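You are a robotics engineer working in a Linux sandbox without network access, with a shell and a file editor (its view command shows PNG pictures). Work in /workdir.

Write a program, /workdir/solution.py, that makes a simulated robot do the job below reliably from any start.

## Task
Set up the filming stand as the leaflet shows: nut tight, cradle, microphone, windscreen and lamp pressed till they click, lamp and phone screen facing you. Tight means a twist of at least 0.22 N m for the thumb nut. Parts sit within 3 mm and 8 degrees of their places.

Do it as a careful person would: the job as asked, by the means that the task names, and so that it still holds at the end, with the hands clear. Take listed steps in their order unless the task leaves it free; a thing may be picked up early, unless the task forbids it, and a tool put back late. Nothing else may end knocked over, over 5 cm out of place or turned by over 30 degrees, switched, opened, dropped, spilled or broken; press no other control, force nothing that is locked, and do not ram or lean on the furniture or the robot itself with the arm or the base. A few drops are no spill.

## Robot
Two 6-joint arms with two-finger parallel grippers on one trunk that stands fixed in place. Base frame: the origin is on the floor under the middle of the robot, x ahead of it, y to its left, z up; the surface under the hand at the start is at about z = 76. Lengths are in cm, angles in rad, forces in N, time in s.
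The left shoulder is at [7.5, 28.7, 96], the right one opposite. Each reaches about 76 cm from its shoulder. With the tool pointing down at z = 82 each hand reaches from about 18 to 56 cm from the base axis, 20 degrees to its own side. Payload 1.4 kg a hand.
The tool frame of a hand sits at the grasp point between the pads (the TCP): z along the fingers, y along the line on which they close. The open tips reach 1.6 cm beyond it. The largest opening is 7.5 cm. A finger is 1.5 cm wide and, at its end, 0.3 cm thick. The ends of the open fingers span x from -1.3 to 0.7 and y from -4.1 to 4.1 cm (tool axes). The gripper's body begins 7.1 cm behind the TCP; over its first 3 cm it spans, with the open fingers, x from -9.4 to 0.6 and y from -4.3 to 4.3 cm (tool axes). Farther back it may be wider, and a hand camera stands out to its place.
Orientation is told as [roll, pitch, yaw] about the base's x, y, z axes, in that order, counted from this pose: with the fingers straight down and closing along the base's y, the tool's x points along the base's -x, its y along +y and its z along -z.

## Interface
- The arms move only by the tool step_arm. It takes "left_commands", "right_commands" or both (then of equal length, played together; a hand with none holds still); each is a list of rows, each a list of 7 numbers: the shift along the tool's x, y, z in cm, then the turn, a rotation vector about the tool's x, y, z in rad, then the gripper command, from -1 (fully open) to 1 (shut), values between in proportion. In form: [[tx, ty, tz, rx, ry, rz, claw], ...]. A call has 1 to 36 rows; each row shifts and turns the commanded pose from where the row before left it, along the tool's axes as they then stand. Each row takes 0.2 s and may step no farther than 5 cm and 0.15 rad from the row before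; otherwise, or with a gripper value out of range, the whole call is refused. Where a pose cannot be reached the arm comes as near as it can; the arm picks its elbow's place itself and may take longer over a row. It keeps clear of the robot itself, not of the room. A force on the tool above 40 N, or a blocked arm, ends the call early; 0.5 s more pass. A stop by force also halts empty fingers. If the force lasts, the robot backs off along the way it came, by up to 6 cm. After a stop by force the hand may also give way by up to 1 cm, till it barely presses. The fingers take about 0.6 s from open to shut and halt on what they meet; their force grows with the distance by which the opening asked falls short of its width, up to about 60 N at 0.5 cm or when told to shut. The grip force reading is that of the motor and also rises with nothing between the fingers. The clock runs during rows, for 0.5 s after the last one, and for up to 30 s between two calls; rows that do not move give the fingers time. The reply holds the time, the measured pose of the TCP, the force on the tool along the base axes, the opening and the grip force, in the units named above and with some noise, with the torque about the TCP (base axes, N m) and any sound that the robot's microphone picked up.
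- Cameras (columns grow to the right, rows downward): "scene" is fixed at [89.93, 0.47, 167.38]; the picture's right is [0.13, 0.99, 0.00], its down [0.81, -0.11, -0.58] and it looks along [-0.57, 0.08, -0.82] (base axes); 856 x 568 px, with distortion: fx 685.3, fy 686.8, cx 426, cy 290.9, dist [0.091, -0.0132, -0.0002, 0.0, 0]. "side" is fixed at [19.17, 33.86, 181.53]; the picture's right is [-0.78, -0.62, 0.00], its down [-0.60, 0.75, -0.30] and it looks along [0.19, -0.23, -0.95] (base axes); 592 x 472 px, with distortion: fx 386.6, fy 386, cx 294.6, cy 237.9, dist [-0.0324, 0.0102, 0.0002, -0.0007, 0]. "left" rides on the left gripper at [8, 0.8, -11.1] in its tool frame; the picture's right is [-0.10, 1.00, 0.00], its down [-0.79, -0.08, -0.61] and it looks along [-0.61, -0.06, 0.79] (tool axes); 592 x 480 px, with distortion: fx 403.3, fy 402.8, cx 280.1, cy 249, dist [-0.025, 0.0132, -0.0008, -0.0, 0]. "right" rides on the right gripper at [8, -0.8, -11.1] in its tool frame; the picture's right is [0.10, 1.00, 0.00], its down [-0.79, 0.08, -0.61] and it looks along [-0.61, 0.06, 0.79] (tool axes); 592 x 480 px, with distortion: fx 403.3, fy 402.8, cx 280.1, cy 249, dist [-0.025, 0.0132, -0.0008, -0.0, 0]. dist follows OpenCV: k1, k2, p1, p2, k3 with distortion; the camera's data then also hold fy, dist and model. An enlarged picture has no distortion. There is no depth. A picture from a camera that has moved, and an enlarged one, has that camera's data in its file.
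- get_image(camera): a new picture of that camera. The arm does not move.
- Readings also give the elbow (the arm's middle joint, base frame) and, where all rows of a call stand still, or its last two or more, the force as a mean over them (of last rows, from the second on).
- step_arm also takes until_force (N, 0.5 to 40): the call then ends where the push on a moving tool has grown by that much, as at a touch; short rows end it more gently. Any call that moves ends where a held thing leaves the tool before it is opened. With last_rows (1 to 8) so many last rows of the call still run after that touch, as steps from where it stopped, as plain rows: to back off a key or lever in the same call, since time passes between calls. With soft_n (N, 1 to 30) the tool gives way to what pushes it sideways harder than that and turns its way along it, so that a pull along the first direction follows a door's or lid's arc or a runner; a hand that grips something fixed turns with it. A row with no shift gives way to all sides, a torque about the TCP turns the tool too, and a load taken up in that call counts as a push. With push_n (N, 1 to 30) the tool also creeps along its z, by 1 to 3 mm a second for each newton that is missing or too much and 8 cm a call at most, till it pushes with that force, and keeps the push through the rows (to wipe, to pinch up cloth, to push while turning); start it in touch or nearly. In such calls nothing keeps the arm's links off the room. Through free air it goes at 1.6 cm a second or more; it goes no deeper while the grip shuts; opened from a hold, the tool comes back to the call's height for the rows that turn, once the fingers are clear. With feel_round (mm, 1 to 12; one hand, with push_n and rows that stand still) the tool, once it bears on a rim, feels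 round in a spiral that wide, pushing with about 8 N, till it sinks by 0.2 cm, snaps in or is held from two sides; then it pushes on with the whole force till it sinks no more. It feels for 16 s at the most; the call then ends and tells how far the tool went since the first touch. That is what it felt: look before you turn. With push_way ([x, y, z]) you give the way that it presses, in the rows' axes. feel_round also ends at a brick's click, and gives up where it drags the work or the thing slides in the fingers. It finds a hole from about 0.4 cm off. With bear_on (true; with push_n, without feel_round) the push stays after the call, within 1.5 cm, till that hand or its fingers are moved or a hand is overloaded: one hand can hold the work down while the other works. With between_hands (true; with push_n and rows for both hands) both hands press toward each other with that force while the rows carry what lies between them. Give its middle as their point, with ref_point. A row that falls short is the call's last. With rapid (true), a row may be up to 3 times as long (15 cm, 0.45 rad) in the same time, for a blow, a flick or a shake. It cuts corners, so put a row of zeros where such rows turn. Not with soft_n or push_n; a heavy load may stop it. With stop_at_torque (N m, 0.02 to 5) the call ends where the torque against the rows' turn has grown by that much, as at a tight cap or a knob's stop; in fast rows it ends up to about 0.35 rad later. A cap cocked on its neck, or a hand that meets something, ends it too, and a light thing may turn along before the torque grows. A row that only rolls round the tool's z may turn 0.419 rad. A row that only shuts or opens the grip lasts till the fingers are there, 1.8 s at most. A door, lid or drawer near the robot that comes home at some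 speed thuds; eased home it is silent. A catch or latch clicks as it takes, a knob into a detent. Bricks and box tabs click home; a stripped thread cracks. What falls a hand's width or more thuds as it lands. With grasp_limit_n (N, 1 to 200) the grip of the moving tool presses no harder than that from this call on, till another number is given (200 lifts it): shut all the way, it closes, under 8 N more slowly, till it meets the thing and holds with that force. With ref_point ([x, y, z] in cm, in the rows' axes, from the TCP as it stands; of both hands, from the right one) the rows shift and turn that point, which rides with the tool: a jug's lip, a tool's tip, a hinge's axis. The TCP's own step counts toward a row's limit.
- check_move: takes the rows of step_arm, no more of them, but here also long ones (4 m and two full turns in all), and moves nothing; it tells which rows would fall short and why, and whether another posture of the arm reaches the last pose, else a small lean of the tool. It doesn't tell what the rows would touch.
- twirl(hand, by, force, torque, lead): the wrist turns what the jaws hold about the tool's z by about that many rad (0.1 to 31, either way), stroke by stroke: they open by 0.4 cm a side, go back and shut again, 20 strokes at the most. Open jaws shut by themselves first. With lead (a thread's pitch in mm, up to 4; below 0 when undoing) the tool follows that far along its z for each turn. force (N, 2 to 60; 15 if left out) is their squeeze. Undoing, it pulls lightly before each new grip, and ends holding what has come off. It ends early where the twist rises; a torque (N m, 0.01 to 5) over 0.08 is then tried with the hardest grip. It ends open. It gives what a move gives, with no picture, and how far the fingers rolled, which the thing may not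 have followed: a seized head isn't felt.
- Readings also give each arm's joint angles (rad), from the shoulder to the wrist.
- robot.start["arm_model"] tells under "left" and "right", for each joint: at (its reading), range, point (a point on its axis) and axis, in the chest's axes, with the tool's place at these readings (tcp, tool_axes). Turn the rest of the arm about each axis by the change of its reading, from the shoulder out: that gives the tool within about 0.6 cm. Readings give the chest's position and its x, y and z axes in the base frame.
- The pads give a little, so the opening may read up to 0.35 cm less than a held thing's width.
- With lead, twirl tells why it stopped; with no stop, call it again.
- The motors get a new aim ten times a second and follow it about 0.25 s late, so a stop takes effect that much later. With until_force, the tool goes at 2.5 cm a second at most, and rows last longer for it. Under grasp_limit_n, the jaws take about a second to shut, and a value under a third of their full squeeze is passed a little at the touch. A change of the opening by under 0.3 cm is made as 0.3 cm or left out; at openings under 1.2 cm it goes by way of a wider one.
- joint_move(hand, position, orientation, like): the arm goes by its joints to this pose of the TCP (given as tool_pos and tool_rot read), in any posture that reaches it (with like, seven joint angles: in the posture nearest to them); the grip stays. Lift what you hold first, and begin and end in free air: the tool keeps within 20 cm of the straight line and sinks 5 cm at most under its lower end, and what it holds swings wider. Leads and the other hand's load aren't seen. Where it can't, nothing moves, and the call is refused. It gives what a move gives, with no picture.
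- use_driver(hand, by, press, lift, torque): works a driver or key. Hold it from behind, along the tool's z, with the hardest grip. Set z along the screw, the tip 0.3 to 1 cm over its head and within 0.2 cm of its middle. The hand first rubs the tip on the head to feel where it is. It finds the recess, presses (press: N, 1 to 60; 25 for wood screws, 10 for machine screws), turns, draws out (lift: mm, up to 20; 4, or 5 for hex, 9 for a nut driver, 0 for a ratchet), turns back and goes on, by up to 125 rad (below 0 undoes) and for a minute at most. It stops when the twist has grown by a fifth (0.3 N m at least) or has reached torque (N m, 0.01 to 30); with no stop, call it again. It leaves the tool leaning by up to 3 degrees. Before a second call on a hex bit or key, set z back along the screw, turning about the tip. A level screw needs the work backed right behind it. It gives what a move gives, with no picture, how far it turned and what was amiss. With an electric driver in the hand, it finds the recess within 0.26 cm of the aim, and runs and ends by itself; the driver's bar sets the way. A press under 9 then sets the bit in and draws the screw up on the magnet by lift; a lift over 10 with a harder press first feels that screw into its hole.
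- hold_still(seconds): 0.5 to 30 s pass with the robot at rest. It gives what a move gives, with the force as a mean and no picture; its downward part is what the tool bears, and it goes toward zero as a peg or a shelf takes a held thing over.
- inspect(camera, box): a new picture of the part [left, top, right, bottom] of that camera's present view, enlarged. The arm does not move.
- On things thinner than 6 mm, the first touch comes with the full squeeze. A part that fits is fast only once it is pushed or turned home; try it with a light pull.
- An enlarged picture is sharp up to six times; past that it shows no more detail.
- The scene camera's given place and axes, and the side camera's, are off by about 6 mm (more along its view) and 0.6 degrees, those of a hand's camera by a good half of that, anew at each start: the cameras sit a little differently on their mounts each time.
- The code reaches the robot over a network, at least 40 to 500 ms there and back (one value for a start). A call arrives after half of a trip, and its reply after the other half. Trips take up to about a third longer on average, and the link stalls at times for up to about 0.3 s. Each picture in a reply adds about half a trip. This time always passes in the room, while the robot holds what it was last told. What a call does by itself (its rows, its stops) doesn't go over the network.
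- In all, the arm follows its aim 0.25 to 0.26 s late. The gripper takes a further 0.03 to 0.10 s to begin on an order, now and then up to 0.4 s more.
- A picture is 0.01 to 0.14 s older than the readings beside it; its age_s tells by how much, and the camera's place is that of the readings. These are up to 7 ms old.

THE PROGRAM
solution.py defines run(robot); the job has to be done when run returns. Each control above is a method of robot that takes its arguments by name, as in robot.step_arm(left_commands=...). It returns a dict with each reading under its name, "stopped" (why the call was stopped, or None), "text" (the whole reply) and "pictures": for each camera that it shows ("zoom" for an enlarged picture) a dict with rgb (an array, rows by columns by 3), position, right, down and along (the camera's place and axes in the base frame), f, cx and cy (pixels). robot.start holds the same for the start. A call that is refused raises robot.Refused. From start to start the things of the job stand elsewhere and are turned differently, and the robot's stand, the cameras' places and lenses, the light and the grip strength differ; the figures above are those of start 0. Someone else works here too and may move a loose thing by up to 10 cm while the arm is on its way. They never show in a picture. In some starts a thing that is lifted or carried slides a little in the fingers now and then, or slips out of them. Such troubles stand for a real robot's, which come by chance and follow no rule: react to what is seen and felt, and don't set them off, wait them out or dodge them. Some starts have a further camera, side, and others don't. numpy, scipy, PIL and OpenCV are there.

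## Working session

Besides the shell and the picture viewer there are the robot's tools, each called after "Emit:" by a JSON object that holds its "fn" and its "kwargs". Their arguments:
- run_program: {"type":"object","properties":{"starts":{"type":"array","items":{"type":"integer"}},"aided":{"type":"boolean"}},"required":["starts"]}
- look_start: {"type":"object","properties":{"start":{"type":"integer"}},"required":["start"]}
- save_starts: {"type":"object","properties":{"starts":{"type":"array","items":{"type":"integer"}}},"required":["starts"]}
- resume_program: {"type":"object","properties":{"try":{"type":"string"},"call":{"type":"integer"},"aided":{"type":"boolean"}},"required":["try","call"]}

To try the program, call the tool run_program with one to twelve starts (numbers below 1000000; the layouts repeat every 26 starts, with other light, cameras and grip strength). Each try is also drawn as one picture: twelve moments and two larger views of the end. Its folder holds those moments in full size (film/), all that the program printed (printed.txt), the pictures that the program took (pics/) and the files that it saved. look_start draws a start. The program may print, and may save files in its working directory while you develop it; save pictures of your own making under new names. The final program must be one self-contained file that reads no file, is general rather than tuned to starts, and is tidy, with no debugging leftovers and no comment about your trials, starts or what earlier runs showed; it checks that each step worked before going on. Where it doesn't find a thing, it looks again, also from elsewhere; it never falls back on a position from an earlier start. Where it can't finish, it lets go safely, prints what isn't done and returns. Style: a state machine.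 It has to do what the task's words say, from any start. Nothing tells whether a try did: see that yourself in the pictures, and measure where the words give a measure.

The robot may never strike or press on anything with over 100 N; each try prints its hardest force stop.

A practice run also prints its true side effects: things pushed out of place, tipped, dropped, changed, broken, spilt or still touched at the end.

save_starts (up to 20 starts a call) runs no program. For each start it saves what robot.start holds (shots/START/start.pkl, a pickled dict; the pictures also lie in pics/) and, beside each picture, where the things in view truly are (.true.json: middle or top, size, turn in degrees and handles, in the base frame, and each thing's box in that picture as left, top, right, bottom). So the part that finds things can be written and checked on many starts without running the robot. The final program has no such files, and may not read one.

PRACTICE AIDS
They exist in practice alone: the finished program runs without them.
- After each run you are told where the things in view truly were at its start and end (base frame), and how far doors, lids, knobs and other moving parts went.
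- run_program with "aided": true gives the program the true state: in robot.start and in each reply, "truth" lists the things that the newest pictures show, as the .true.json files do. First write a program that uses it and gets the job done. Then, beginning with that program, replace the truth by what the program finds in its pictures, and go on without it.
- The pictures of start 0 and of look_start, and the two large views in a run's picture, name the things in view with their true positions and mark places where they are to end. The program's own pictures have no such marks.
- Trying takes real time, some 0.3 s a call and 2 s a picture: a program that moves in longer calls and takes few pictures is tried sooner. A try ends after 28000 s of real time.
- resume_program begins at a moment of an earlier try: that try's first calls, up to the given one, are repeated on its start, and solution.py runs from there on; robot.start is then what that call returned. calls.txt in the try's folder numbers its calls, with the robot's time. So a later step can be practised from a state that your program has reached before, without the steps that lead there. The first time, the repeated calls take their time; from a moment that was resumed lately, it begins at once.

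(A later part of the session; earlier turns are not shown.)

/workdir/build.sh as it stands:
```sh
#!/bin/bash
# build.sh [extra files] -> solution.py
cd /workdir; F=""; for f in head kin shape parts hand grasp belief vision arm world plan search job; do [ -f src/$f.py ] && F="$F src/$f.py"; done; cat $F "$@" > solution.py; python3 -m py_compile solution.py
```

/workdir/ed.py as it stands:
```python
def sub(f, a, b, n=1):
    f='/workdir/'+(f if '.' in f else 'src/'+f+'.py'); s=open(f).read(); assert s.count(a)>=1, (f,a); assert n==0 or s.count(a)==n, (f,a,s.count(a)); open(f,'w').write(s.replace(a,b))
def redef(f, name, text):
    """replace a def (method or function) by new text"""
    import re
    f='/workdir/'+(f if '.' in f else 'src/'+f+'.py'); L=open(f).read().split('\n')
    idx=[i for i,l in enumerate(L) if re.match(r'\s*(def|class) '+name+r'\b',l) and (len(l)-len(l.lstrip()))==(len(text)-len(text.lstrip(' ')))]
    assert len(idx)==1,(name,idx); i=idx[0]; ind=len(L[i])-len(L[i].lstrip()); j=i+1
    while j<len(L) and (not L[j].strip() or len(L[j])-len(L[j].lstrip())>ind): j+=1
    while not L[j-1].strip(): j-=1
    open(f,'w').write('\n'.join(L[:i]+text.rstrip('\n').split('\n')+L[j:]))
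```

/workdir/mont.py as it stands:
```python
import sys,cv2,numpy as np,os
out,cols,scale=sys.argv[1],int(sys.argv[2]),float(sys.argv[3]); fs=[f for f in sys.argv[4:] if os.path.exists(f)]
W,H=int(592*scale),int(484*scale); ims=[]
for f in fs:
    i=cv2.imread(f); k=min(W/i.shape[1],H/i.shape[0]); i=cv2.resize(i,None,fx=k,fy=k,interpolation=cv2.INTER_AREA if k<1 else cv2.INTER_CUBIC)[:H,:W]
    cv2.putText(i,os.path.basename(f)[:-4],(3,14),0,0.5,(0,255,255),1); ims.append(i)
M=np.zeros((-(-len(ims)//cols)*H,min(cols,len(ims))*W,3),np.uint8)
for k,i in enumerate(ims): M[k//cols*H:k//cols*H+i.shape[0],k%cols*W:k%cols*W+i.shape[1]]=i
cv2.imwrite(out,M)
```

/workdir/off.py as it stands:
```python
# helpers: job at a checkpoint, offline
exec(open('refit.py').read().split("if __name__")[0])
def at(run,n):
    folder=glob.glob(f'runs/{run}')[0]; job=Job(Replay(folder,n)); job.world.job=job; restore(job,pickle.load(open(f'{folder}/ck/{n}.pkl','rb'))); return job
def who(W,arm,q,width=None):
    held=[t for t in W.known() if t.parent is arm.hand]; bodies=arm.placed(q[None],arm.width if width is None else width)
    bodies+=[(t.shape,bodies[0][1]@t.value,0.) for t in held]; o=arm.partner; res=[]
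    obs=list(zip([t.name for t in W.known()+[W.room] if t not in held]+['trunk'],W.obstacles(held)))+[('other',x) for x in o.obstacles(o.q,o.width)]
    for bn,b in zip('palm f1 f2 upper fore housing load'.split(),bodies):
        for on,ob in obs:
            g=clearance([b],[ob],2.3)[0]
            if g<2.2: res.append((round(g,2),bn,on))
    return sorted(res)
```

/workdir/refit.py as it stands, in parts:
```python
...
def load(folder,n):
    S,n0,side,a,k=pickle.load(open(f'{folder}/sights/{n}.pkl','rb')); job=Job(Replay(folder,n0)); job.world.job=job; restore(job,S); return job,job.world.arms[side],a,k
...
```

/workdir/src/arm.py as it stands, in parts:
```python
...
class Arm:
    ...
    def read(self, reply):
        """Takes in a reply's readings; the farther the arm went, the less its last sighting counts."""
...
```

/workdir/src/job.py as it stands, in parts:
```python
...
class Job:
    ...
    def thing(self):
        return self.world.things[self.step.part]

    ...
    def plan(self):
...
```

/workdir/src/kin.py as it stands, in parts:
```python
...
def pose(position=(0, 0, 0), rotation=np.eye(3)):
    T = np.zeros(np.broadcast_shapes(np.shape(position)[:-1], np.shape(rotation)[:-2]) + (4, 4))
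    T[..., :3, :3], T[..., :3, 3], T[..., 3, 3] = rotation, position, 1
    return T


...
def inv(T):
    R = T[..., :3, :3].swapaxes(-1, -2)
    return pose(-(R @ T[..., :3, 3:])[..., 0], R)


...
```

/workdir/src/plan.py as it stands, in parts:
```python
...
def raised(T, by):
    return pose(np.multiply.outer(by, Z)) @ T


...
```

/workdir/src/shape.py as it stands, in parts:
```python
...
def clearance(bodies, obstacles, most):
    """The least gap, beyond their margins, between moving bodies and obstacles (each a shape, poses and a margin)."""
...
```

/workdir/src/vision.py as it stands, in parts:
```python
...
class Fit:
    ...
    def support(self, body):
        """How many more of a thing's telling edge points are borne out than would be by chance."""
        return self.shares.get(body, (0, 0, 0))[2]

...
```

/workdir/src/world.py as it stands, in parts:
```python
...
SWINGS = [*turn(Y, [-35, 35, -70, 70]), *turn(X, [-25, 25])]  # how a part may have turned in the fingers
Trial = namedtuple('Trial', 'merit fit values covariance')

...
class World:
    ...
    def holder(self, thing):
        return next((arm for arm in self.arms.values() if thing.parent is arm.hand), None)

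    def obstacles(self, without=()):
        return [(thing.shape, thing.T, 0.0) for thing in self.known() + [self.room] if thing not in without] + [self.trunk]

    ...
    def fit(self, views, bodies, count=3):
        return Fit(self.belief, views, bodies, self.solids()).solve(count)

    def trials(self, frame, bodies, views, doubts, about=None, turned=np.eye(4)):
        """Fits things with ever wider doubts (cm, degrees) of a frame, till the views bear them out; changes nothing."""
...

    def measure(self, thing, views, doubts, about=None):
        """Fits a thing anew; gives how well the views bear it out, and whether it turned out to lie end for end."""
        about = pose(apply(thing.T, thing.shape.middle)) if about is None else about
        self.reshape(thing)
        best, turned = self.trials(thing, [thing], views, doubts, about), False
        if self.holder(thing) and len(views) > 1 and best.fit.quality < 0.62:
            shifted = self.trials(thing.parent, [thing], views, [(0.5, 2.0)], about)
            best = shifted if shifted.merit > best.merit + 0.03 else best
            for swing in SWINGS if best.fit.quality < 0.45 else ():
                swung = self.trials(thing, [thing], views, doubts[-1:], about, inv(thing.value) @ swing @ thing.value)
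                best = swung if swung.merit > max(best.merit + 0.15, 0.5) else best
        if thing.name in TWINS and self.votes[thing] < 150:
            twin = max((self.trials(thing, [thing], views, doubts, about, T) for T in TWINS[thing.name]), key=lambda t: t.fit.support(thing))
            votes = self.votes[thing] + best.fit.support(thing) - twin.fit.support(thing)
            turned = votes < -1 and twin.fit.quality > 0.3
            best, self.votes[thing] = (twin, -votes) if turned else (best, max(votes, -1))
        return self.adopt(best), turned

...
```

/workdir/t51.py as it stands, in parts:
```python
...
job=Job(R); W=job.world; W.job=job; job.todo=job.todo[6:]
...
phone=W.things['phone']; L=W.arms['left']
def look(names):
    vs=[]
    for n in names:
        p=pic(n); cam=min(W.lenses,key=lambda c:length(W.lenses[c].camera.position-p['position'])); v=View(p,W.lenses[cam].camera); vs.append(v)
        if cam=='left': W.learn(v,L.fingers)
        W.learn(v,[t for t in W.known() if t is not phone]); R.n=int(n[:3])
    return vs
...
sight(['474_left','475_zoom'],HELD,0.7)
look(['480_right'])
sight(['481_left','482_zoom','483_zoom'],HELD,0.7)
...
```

```bash
cd /workdir && cat > v/e127.py <<'EOF'
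exec(open('ed.py').read())
sub('world', "Trial = namedtuple(", "SLIDES = dict(phone=pose(np.outer([-2, -4, 2, 4], Z)))  # shifts in the fingers after which its long edges lie as before\nTrial = namedtuple(")
sub('world', '''        if self.holder(thing) and len(views) > 1 and best.fit.quality < 0.62:
            shifted = self.trials(thing.parent, [thing], views, [(0.5, 2.0)], about)
            best = shifted if shifted.merit > best.merit + 0.03 else best
            for swing in SWINGS if best.fit.quality < 0.45 else ():
                swung = self.trials(thing, [thing], views, doubts[-1:], about, inv(thing.value) @ swing @ thing.value)
                best = swung if swung.merit > max(best.merit + 0.15, 0.5) else best
''', '''        if self.holder(thing) and len(views) > 1:
            best = self.try_slips(thing, views, doubts[-1:], about, best)
''')
sub('world', '''    def measure(self,''', '''    def try_slips(self, thing, views, doubts, about, best):
        """Gives a trial in which a held thing has slid, its hand is off or it has swung, if that beats the best one."""
        worth = lambda trial: trial.fit.quality + trial.fit.support(thing) / 100
        slid = max((self.trials(thing, [thing], views, doubts, about, T) for T in SLIDES.get(thing.name, ())), key=worth, default=best)
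        best = slid if worth(slid) > worth(best) + 0.08 else best
        if best.fit.quality < 0.62:
            shifted = self.trials(thing.parent, [thing], views, [(0.5, 2.0)], about)
            best = shifted if shifted.merit > best.merit + 0.03 else best
        for swing in SWINGS if best.fit.quality < 0.45 else ():
            swung = self.trials(thing, [thing], views, doubts, about, inv(thing.value) @ swing @ thing.value)
            best = swung if swung.merit > max(best.merit + 0.15, 0.5) else best
        return best

    def measure(self,''')
EOF
python3 v/e127.py && ./build.sh && head -5 tools.py && python3 t51.py 2>&1 | cut -c1-200 && python3 - <<'EOF' 2>&1 | cut -c1-200 | tail -4
s=open('/workdir/t51.py').read(); exec(s[:s.index("look(['480_right'])")])
print(job.plan())
lifts=np.arange(0,8,0.5); print(clearance([(phone.shape, raised(phone.T, lifts), 0.0)], W.obstacles([phone]), 1.0))
EOF
```

```text
import pickle,json,glob,os,sys,time
ORDER='head kin shape parts hand grasp belief vision arm world plan search job'.split()
for _f in ORDER:
    if os.path.exists(f'/workdir/src/{_f}.py'): exec(compile(open(f'/workdir/src/{_f}.py').read(),f'src/{_f}.py','exec'))
np.set_printoptions(precision=2,suppress=True,linewidth=170)
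['scene', 'side']
  461 see phone 0.71 vinf [left:0.46 scene:0.59]
   0.2s
  464 see phone 0.77 vinf [left:0.49]
   0.1s
  467 see phone 0.67 vinf [left:0.51]
   0.1s
  475 see phone 0.76 vinf [left:0.40 scene:0.44] inhand [  5.4   9.8 -46.1]mm [ 1.6 -0.7  0.4]
   1.1s
  483 see phone 0.77 vinf [left:0.66 right:0.73 scene:0.72] inhand [ -0.3 -31.2   6.1]mm [-14.6  -0.3  -0.7] toseat [-12.2 -15.3  35.6]mm [-10.4   4.3  -0.7] sd [0.3  0.38 0.31]
   1.2s
  491 see phone 0.78 vinf [left:0.65 scene:0.52 right:0.71] inhand [-0.7  2.8 -1.2]mm [1.7 0.4 0. ] toseat [-14.8  -6.2  30.4]mm [-7.1  5.3 -1.8] sd [0.35 0.46 0.32]
   1.1s
  499 see phone 0.67 vinf [left:0.71 right:0.61 scene:0.37] inhand [ 0.2 -0.2  0.3]mm [-0.  -0.1  0.4] toseat [-10.2   7.9  12.8]mm [1.9 3.2 0.2] sd [0.28 0.44 0.31]
   1.0s
  505 see phone 0.69 vinf [left:0.67 right:0.60 scene:0.36] inhand [-0.2 -0.3  0.1]mm [-0.1  0.  -0.2] toseat [-9.4  0.6 -4.7]mm [0.2 2.5 1.6] sd [0.3  0.47 0.28]
   1.0s
   1.1s
  route L0.8[-0.   1.3 11.1] [ 43.6 -17.6  88.5] h-0 l51 > [45.6  2.2 95.5] h-90 l51 cost 0.8
<bound method Job.seat of <__main__.Job object at 0x7fb3e4a60c20>>
[-1.01 -1.   -0.5  -0.    0.5   1.    1.    1.    1.    1.    1.    1.    1.    1.    1.    1.  ]
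```

```bash
cd /workdir && ./build.sh && cp solution.py v/final_068.py && cp -r src src_bak18
```

```text
(no output)
```

Emit:
{"fn": "run_program", "kwargs": {"starts": [215,216,218,219,220,221,222,223,224,233]}}

```text
start 215: the program ran to its end; ended at 1175 s after 610 calls; force stops 0; side effects: none; picture: runs/069_start215/film.png
truly, at the start (base frame, cm): shutter remote middle [44.6, -29.0, 77.5], turned -147.0 degrees; cross bar middle [35.0, 4.0, 78.4], turned -90.0 degrees; pink phone middle [54.5, -27.0, 84.2], turned 0.0 degrees; thumb nut middle [37.6, -16.4, 77.6], turned 39.0 degrees; phone cradle middle [47.0, -18.3, 77.7], turned -99.0 degrees; microphone middle [39.3, 26.2, 77.9], turned -80.0 degrees; foam windscreen middle [40.4, 31.9, 78.9], turned -109.0 degrees; small ring lamp middle [54.0, 35.0, 87.6], turned -90.0 degrees; filming stand work board middle [47.0, 5.0, 78.0], turned -90.0 degrees; filming stand foot middle [52.0, 5.0, 82.6], turned -90.0 degrees; dragon t-shirt middle [45.4, -70.4, 80.1], its own corners (two of the hem, then the upper outer ends) [[31.9, -66.0, 76.2], [45.5, -68.6, 76.1], [36.9, -78.0, 76.3], [38.5, -62.6, 76.1]], the middle of its top edge [59.4, -71.3, 76.9], 13% lying open
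truly, at the end (base frame, cm): shutter remote middle [49.2, 5.0, 78.9], turned -89.0 degrees; cross bar middle [54.8, 3.0, 83.4], turned -89.0 degrees; pink phone middle [54.8, -8.4, 91.9], turned -91.0 degrees; thumb nut middle [54.8, 5.0, 84.6], turned 59.0 degrees; phone cradle middle [54.9, -8.5, 85.1], turned 89.0 degrees; microphone middle [54.7, 15.4, 86.5], turned -135.0 degrees; foam windscreen middle [54.7, 15.4, 90.0], turned -80.0 degrees; small ring lamp middle [54.8, 5.0, 95.7], turned -90.0 degrees
cradle: it lies the other way round
The stand is set up.

start 216: the program ran to its end; ended at 1229 s after 621 calls; force stops 0; side effects: none; picture: runs/069_start216/film.png
truly, at the start (base frame, cm): shutter remote middle [34.1, -20.3, 77.5], turned 178.0 degrees; cross bar middle [30.0, 14.0, 78.4], turned -90.0 degrees; pink phone middle [49.5, -17.0, 84.2], turned 0.0 degrees; thumb nut middle [57.5, -7.2, 77.6], turned 165.0 degrees; phone cradle middle [38.7, -12.3, 77.7], turned -173.0 degrees; microphone middle [43.5, 36.9, 77.9], turned -97.0 degrees; foam windscreen middle [27.7, 45.4, 78.9], turned -96.0 degrees; small ring lamp middle [49.0, 45.0, 87.6], turned -90.0 degrees; filming stand work board middle [42.0, 15.0, 78.0], turned -90.0 degrees; filming stand foot middle [47.0, 15.0, 82.6], turned -90.0 degrees; dragon t-shirt middle [40.5, -60.4, 80.1], its own corners (two of the hem, then the upper outer ends) [[26.9, -56.0, 76.2], [40.5, -58.6, 76.1], [31.9, -68.0, 76.3], [33.5, -52.6, 76.1]], the middle of its top edge [54.4, -61.3, 76.9], 13% lying open; leaflet middle [72.0, 15.0, 89.3], turned -90.0 degrees
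truly, at the end (base frame, cm): shutter remote middle [44.2, 15.0, 78.9], turned -90.0 degrees; cross bar middle [49.9, 13.0, 83.4], turned -90.0 degrees; pink phone middle [49.8, 1.4, 91.9], turned -91.0 degrees; thumb nut middle [49.8, 15.0, 84.6], turned 159.0 degrees; phone cradle middle [49.8, 1.5, 85.1], turned -91.0 degrees; microphone middle [49.9, 25.5, 86.6], turned -165.0 degrees; foam windscreen middle [49.9, 25.5, 90.0], turned -172.0 degrees; small ring lamp middle [49.8, 15.0, 95.7], turned -90.0 degrees; dragon t-shirt middle [40.5, -60.4, 80.1], its own corners (two of the hem, then the upper outer ends) [[26.9, -56.0, 76.2], [40.5, -58.6, 76.1], [31.9, -68.0, 76.3], [33.5, -52.6, 76.1]], the middle of its top edge [54.4, -61.3, 76.9], 13% lying open; filming stand work board middle [42.0, 15.0, 78.0], turned -90.0 degrees; filming stand foot middle [47.0, 15.0, 82.6], turned -90.0 degrees
cradle: it does not show where it was
The stand is set up.

start 218: the program ran to its end; ended at 1258 s after 668 calls; force stops 0; side effects: none; picture: runs/069_start218/film.png
truly, at the start (base frame, cm): shutter remote middle [50.3, -37.6, 77.5], turned -171.0 degrees; cross bar middle [40.0, -1.0, 78.4], turned -90.0 degrees; pink phone middle [59.5, -32.0, 84.2], turned 0.0 degrees; thumb nut middle [40.6, -22.4, 77.6], turned -38.0 degrees; phone cradle middle [53.7, -24.9, 77.7], turned 103.0 degrees; microphone middle [42.1, 19.6, 77.9], turned -175.0 degrees; foam windscreen middle [45.4, 32.3, 78.9], turned 119.0 degrees; small ring lamp middle [59.0, 30.0, 87.6], turned -90.0 degrees; filming stand work board middle [52.0, 0.0, 78.0], turned -90.0 degrees; filming stand foot middle [57.0, 0.0, 82.6], turned -90.0 degrees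; dragon t-shirt middle [50.4, -75.4, 80.1], its own corners (two of the hem, then the upper outer ends) [[36.9, -71.0, 76.2], [50.5, -73.6, 76.1], [41.9, -83.0, 76.3], [43.5, -67.6, 76.1]], the middle of its top edge [64.4, -76.3, 76.9], 13% lying open
truly, at the end (base frame, cm): shutter remote middle [54.2, -0.1, 78.9], turned -90.0 degrees; cross bar middle [59.8, -2.0, 83.4], turned -90.0 degrees; pink phone middle [59.9, -13.4, 91.9], turned -89.0 degrees; thumb nut middle [59.8, 0.0, 84.6], turned -79.0 degrees; phone cradle middle [59.9, -13.5, 85.1], turned 91.0 degrees; microphone middle [59.7, 10.5, 86.6], turned -106.0 degrees; foam windscreen middle [59.7, 10.5, 90.0], turned 134.0 degrees; small ring lamp middle [59.8, 0.0, 95.7], turned -89.0 degrees
The stand is set up.

start 219: the program ran to its end; ended at 1148 s after 632 calls; force stops 0; side effects: none; picture: runs/069_start219/film.png
truly, at the start (base frame, cm): shutter remote middle [41.2, -30.4, 77.5], turned 116.0 degrees; cross bar middle [40.0, 4.0, 78.4], turned -90.0 degrees; pink phone middle [59.5, -27.0, 84.2], turned 0.0 degrees; thumb nut middle [42.9, -13.7, 77.6], turned -57.0 degrees; phone cradle middle [35.1, -16.1, 77.7], turned 103.0 degrees; microphone middle [50.5, 28.9, 77.9], turned -86.0 degrees; foam windscreen middle [37.7, 33.6, 78.9], turned 109.0 degrees; small ring lamp middle [59.0, 35.0, 87.6], turned -90.0 degrees; filming stand work board middle [52.0, 5.0, 78.0], turned -90.0 degrees; filming stand foot middle [57.0, 5.0, 82.6], turned -90.0 degrees
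truly, at the end (base frame, cm): shutter remote middle [54.2, 5.0, 78.9], turned -91.0 degrees; cross bar middle [59.8, 3.0, 83.4], turned -89.0 degrees; pink phone middle [59.9, -8.5, 91.9], turned -89.0 degrees; thumb nut middle [59.8, 5.0, 84.6], turned -49.0 degrees; phone cradle middle [60.0, -8.5, 85.1], turned 91.0 degrees; microphone middle [59.7, 15.5, 86.6], turned 164.0 degrees; foam windscreen middle [59.7, 15.5, 90.0], turned 55.0 degrees; small ring lamp middle [59.8, 5.0, 95.7], turned -90.0 degrees
The stand is set up.

start 220: the program ran to its end; ended at 1233 s after 626 calls; force stops 0; side effects: none; picture: runs/069_start220/film.png
truly, at the start (base frame, cm): shutter remote middle [53.4, -31.9, 77.5], turned -12.0 degrees; cross bar middle [30.0, 4.0, 78.4], turned -90.0 degrees; pink phone middle [49.5, -27.0, 84.2], turned 0.0 degrees; thumb nut middle [43.3, -20.1, 77.6], turned -139.0 degrees; phone cradle middle [28.3, -22.3, 77.7], turned 110.0 degrees; microphone middle [33.4, 27.5, 77.9], turned 167.0 degrees; foam windscreen middle [39.0, 28.5, 78.9], turned 164.0 degrees; small ring lamp middle [49.0, 35.0, 87.6], turned -90.0 degrees; filming stand work board middle [42.0, 5.0, 78.0], turned -90.0 degrees; filming stand foot middle [47.0, 5.0, 82.6], turned -90.0 degrees
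truly, at the end (base frame, cm): shutter remote middle [44.2, 5.0, 78.9], turned -90.0 degrees; cross bar middle [49.8, 3.0, 83.4], turned -90.0 degrees; pink phone middle [49.8, -8.6, 91.8], turned -91.0 degrees; thumb nut middle [49.8, 5.0, 84.6], turned -70.0 degrees; phone cradle middle [49.8, -8.5, 85.0], turned 89.0 degrees; microphone middle [49.8, 15.5, 86.6], turned -166.0 degrees; foam windscreen middle [49.8, 15.5, 90.0], turned -166.0 degrees; small ring lamp middle [49.8, 5.0, 95.7], turned -90.0 degrees
truly, parts that move: laptop lid turns from 0 (shut) to 125 (open) degrees: 110.1 at the start, 110.1 to 110.1 on the way, 110.1 at the end
windscreen: it does not show where it was
The stand is set up.

start 221: the program ran to its end; ended at 1038 s after 598 calls; force stops 0; side effects: none; picture: runs/069_start221/film.png
truly, at the start (base frame, cm): shutter remote middle [38.5, -24.1, 77.5], turned 124.0 degrees; cross bar middle [30.0, 9.0, 78.4], turned -90.0 degrees; pink phone middle [49.5, -22.0, 84.2], turned 0.0 degrees; thumb nut middle [45.5, -4.9, 77.6], turned 159.0 degrees; phone cradle middle [54.7, -3.8, 77.7], turned -9.0 degrees; microphone middle [43.3, 25.2, 77.9], turned -129.0 degrees; foam windscreen middle [27.9, 39.1, 78.9], turned 116.0 degrees; small ring lamp middle [49.0, 40.0, 87.6], turned -90.0 degrees; filming stand work board middle [42.0, 10.0, 78.0], turned -90.0 degrees; filming stand foot middle [47.0, 10.0, 82.6], turned -90.0 degrees; leaflet middle [72.0, 10.0, 89.3], turned -90.0 degrees
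truly, at the end (base frame, cm): shutter remote middle [44.2, 10.0, 78.9], turned -91.0 degrees; cross bar middle [49.9, 8.0, 83.4], turned -90.0 degrees; pink phone middle [49.8, -3.5, 91.8], turned -91.0 degrees; thumb nut middle [49.8, 10.0, 84.6], turned 171.0 degrees; phone cradle middle [49.8, -3.5, 85.0], turned 89.0 degrees; microphone middle [49.9, 20.5, 86.6], turned -163.0 degrees; foam windscreen middle [49.9, 20.5, 90.0], turned 103.0 degrees; small ring lamp middle [49.8, 10.0, 95.7], turned -90.0 degrees; dragon t-shirt middle [40.4, -65.4, 80.1], its own corners (two of the hem, then the upper outer ends) [[26.9, -61.0, 76.2], [40.5, -63.6, 76.1], [31.9, -73.0, 76.3], [33.5, -57.6, 76.1]], the middle of its top edge [54.4, -66.3, 76.9], 13% lying open; filming stand work board middle [42.0, 10.0, 78.0], turned -90.0 degrees; filming stand foot middle [47.0, 10.0, 82.6], turned -90.0 degrees
nut: stopped in row 7 (left hand): the held thing left the tool; the commanded pose is now the measured one
The stand is set up.

start 222: the program ran to its end; ended at 1366 s after 694 calls; force stops 0; side effects: none; picture: runs/069_start222/film.png
truly, at the start (base frame, cm): shutter remote middle [50.2, -34.9, 77.5], turned -74.0 degrees; cross bar middle [40.0, -1.0, 78.4], turned -90.0 degrees; pink phone middle [59.5, -32.0, 84.2], turned 0.0 degrees; thumb nut middle [51.0, -17.7, 77.6], turned 56.0 degrees; phone cradle middle [40.2, -22.7, 77.7], turned 24.0 degrees; microphone middle [51.0, 15.4, 78.0], turned -42.0 degrees; foam windscreen middle [46.7, 24.6, 78.9], turned -100.0 degrees; small ring lamp middle [59.0, 30.0, 87.6], turned -90.0 degrees; filming stand work board middle [52.0, 0.0, 78.0], turned -90.0 degrees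; filming stand foot middle [57.0, 0.0, 82.6], turned -90.0 degrees
truly, at the end (base frame, cm): shutter remote middle [54.2, -0.1, 78.9], turned -90.0 degrees; cross bar middle [59.8, -2.0, 83.4], turned -89.0 degrees; pink phone middle [60.1, -13.5, 91.8], turned -90.0 degrees; thumb nut middle [59.8, 0.0, 84.6], turned 37.0 degrees; phone cradle middle [60.1, -13.5, 85.0], turned 90.0 degrees; microphone middle [59.6, 10.5, 86.6], turned 169.0 degrees; foam windscreen middle [59.6, 10.5, 90.0], turned -73.0 degrees; small ring lamp middle [59.8, 0.0, 95.7], turned -90.0 degrees
cradle: it does not show where it was
The stand is set up.

start 223: the program ran to its end; ended at 1852 s after 1041 calls; force stops 0; side effects: none; picture: runs/069_start223/film.png
truly, at the start (base frame, cm): shutter remote middle [54.5, -38.6, 77.5], turned -71.0 degrees; cross bar middle [35.0, -1.0, 78.4], turned -90.0 degrees; pink phone middle [54.5, -32.0, 84.2], turned 0.0 degrees; thumb nut middle [53.0, -21.9, 77.6], turned 39.0 degrees; phone cradle middle [33.2, -27.6, 77.7], turned -158.0 degrees; microphone middle [46.8, 21.9, 77.9], turned -20.0 degrees; foam windscreen middle [35.2, 24.7, 78.9], turned 177.0 degrees; small ring lamp middle [54.0, 30.0, 87.6], turned -90.0 degrees; filming stand work board middle [47.0, 0.0, 78.0], turned -90.0 degrees; filming stand foot middle [52.0, 0.0, 82.6], turned -90.0 degrees
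truly, at the end (base frame, cm): shutter remote middle [49.2, 0.0, 78.9], turned -92.0 degrees; cross bar middle [54.8, -2.0, 83.4], turned -90.0 degrees; pink phone middle [54.6, -13.6, 91.9], turned -91.0 degrees; thumb nut middle [54.8, 0.0, 84.6], turned 45.0 degrees; phone cradle middle [54.7, -13.5, 85.1], turned 88.0 degrees; microphone middle [54.8, 10.5, 86.6], turned -153.0 degrees; foam windscreen middle [54.8, 10.5, 90.0], turned -141.0 degrees; small ring lamp middle [54.8, 0.0, 95.7], turned -89.0 degrees
cradle: stopped in row 4 (left hand): the held thing left the tool; the commanded pose is now the measured one
microphone: stopped in row 8 (left hand): the held thing left the tool; the commanded pose is now the measured one
phone: the fingers are held up
phone: the fingers are held up
The stand is set up.

start 224: the program ran to its end; ended at 1177 s after 611 calls; force stops 0; side effects: none; picture: runs/069_start224/film.png
truly, at the start (base frame, cm): shutter remote middle [56.2, -28.5, 77.5], turned -128.0 degrees; cross bar middle [35.0, 9.0, 78.4], turned -90.0 degrees; pink phone middle [54.5, -22.0, 84.2], turned 0.0 degrees; thumb nut middle [61.8, -7.4, 77.6], turned -28.0 degrees; phone cradle middle [29.1, -1.3, 77.3], turned 92.0 degrees; microphone middle [48.5, 27.7, 77.9], turned 103.0 degrees; foam windscreen middle [38.0, 36.4, 78.9], turned -91.0 degrees; small ring lamp middle [54.0, 40.0, 87.6], turned -90.0 degrees; filming stand work board middle [47.0, 10.0, 78.0], turned -90.0 degrees; filming stand foot middle [52.0, 10.0, 82.6], turned -90.0 degrees
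truly, at the end (base frame, cm): shutter remote middle [49.2, 10.0, 78.9], turned -89.0 degrees; cross bar middle [54.8, 8.0, 83.4], turned -89.0 degrees; pink phone middle [54.8, -3.6, 91.9], turned -91.0 degrees; thumb nut middle [54.8, 10.0, 84.6], turned 24.0 degrees; phone cradle middle [54.9, -3.5, 85.1], turned 89.0 degrees; microphone middle [54.7, 20.5, 86.6], turned -120.0 degrees; foam windscreen middle [54.7, 20.5, 90.0], turned -161.0 degrees; small ring lamp middle [54.8, 10.0, 95.7], turned -90.0 degrees; dragon t-shirt middle [45.4, -65.4, 80.1], its own corners (two of the hem, then the upper outer ends) [[31.9, -61.0, 76.2], [45.5, -63.6, 76.1], [36.9, -73.0, 76.3], [38.5, -57.6, 76.1]], the middle of its top edge [59.4, -66.3, 76.9], 13% lying open
The stand is set up.

start 233: the program ran to its end; ended at 987 s after 497 calls; force stops 0; side effects: none; picture: runs/069_start233/film.png
truly, at the start (base frame, cm): shutter remote middle [34.0, -17.5, 77.5], turned -176.0 degrees; cross bar middle [25.0, 14.0, 78.4], turned -90.0 degrees; pink phone middle [44.5, -17.0, 84.2], turned 0.0 degrees; thumb nut middle [40.2, -9.9, 77.6], turned 127.0 degrees; phone cradle middle [28.8, -7.2, 77.7], turned -110.0 degrees; microphone middle [39.5, 36.7, 77.9], turned -139.0 degrees; foam windscreen middle [26.5, 40.5, 78.9], turned 174.0 degrees; small ring lamp middle [44.0, 45.0, 87.6], turned -90.0 degrees; filming stand work board middle [37.0, 15.0, 78.0], turned -90.0 degrees; filming stand foot middle [42.0, 15.0, 82.6], turned -90.0 degrees; leaflet middle [67.0, 15.0, 89.3], turned -90.0 degrees
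truly, at the end (base frame, cm): shutter remote middle [39.2, 15.0, 78.9], turned -90.0 degrees; cross bar middle [44.9, 13.0, 83.4], turned -90.0 degrees; pink phone middle [44.9, 1.4, 91.8], turned -90.0 degrees; thumb nut middle [44.8, 15.0, 84.6], turned 146.0 degrees; phone cradle middle [44.9, 1.5, 85.0], turned 90.0 degrees; microphone middle [44.8, 25.5, 86.6], turned -150.0 degrees; foam windscreen middle [44.8, 25.5, 90.0], turned 57.0 degrees; small ring lamp middle [44.8, 15.0, 95.7], turned -90.0 degrees; dragon t-shirt middle [35.4, -60.4, 80.1], its own corners (two of the hem, then the upper outer ends) [[21.9, -56.0, 76.2], [35.5, -58.6, 76.1], [26.9, -68.0, 76.3], [28.5, -52.6, 76.1]], the middle of its top edge [49.4, -61.3, 76.9], 13% lying open; filming stand work board middle [37.0, 15.0, 78.0], turned -90.0 degrees; filming stand foot middle [42.0, 15.0, 82.6], turned -90.0 degrees
The stand is set up.
```

```bash
cd /workdir && cmp solution.py runs/069_start233/solution.py && echo same; python3 - <<'EOF'
import glob,json,shutil,os
os.makedirs('v/end',exist_ok=True)
for r in sorted(glob.glob('runs/069_*')):
    scene=json.load(open(r+'/pics/000_scene.json'))['position']
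    f=[f for f in sorted(glob.glob(r+'/pics/*.json'),key=lambda f:int(os.path.basename(f).split('_')[0])) if json.load(open(f)).get('position')==scene][-1]
    shutil.copy(f[:-5]+'.png','v/end/'+r[-3:]+'.png')
EOF
python3 mont.py v/m.png 5 0.55 v/end/2*.png
```

```text
same
```

View /workdir/v/m.png

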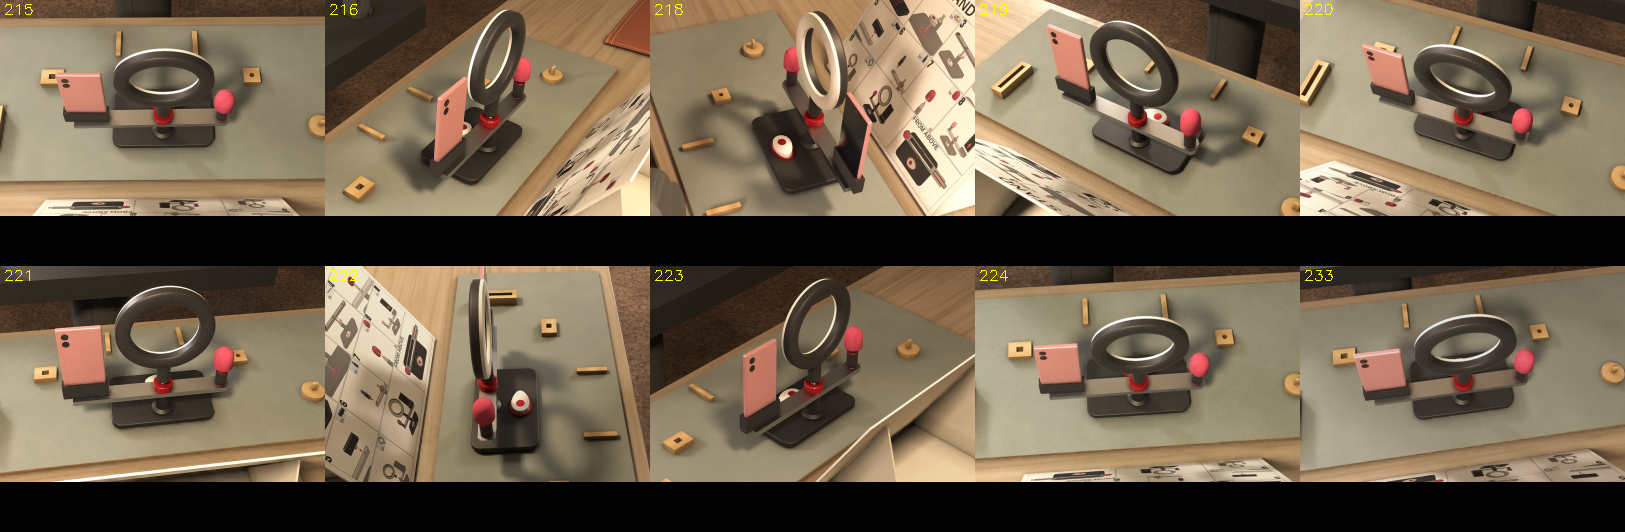

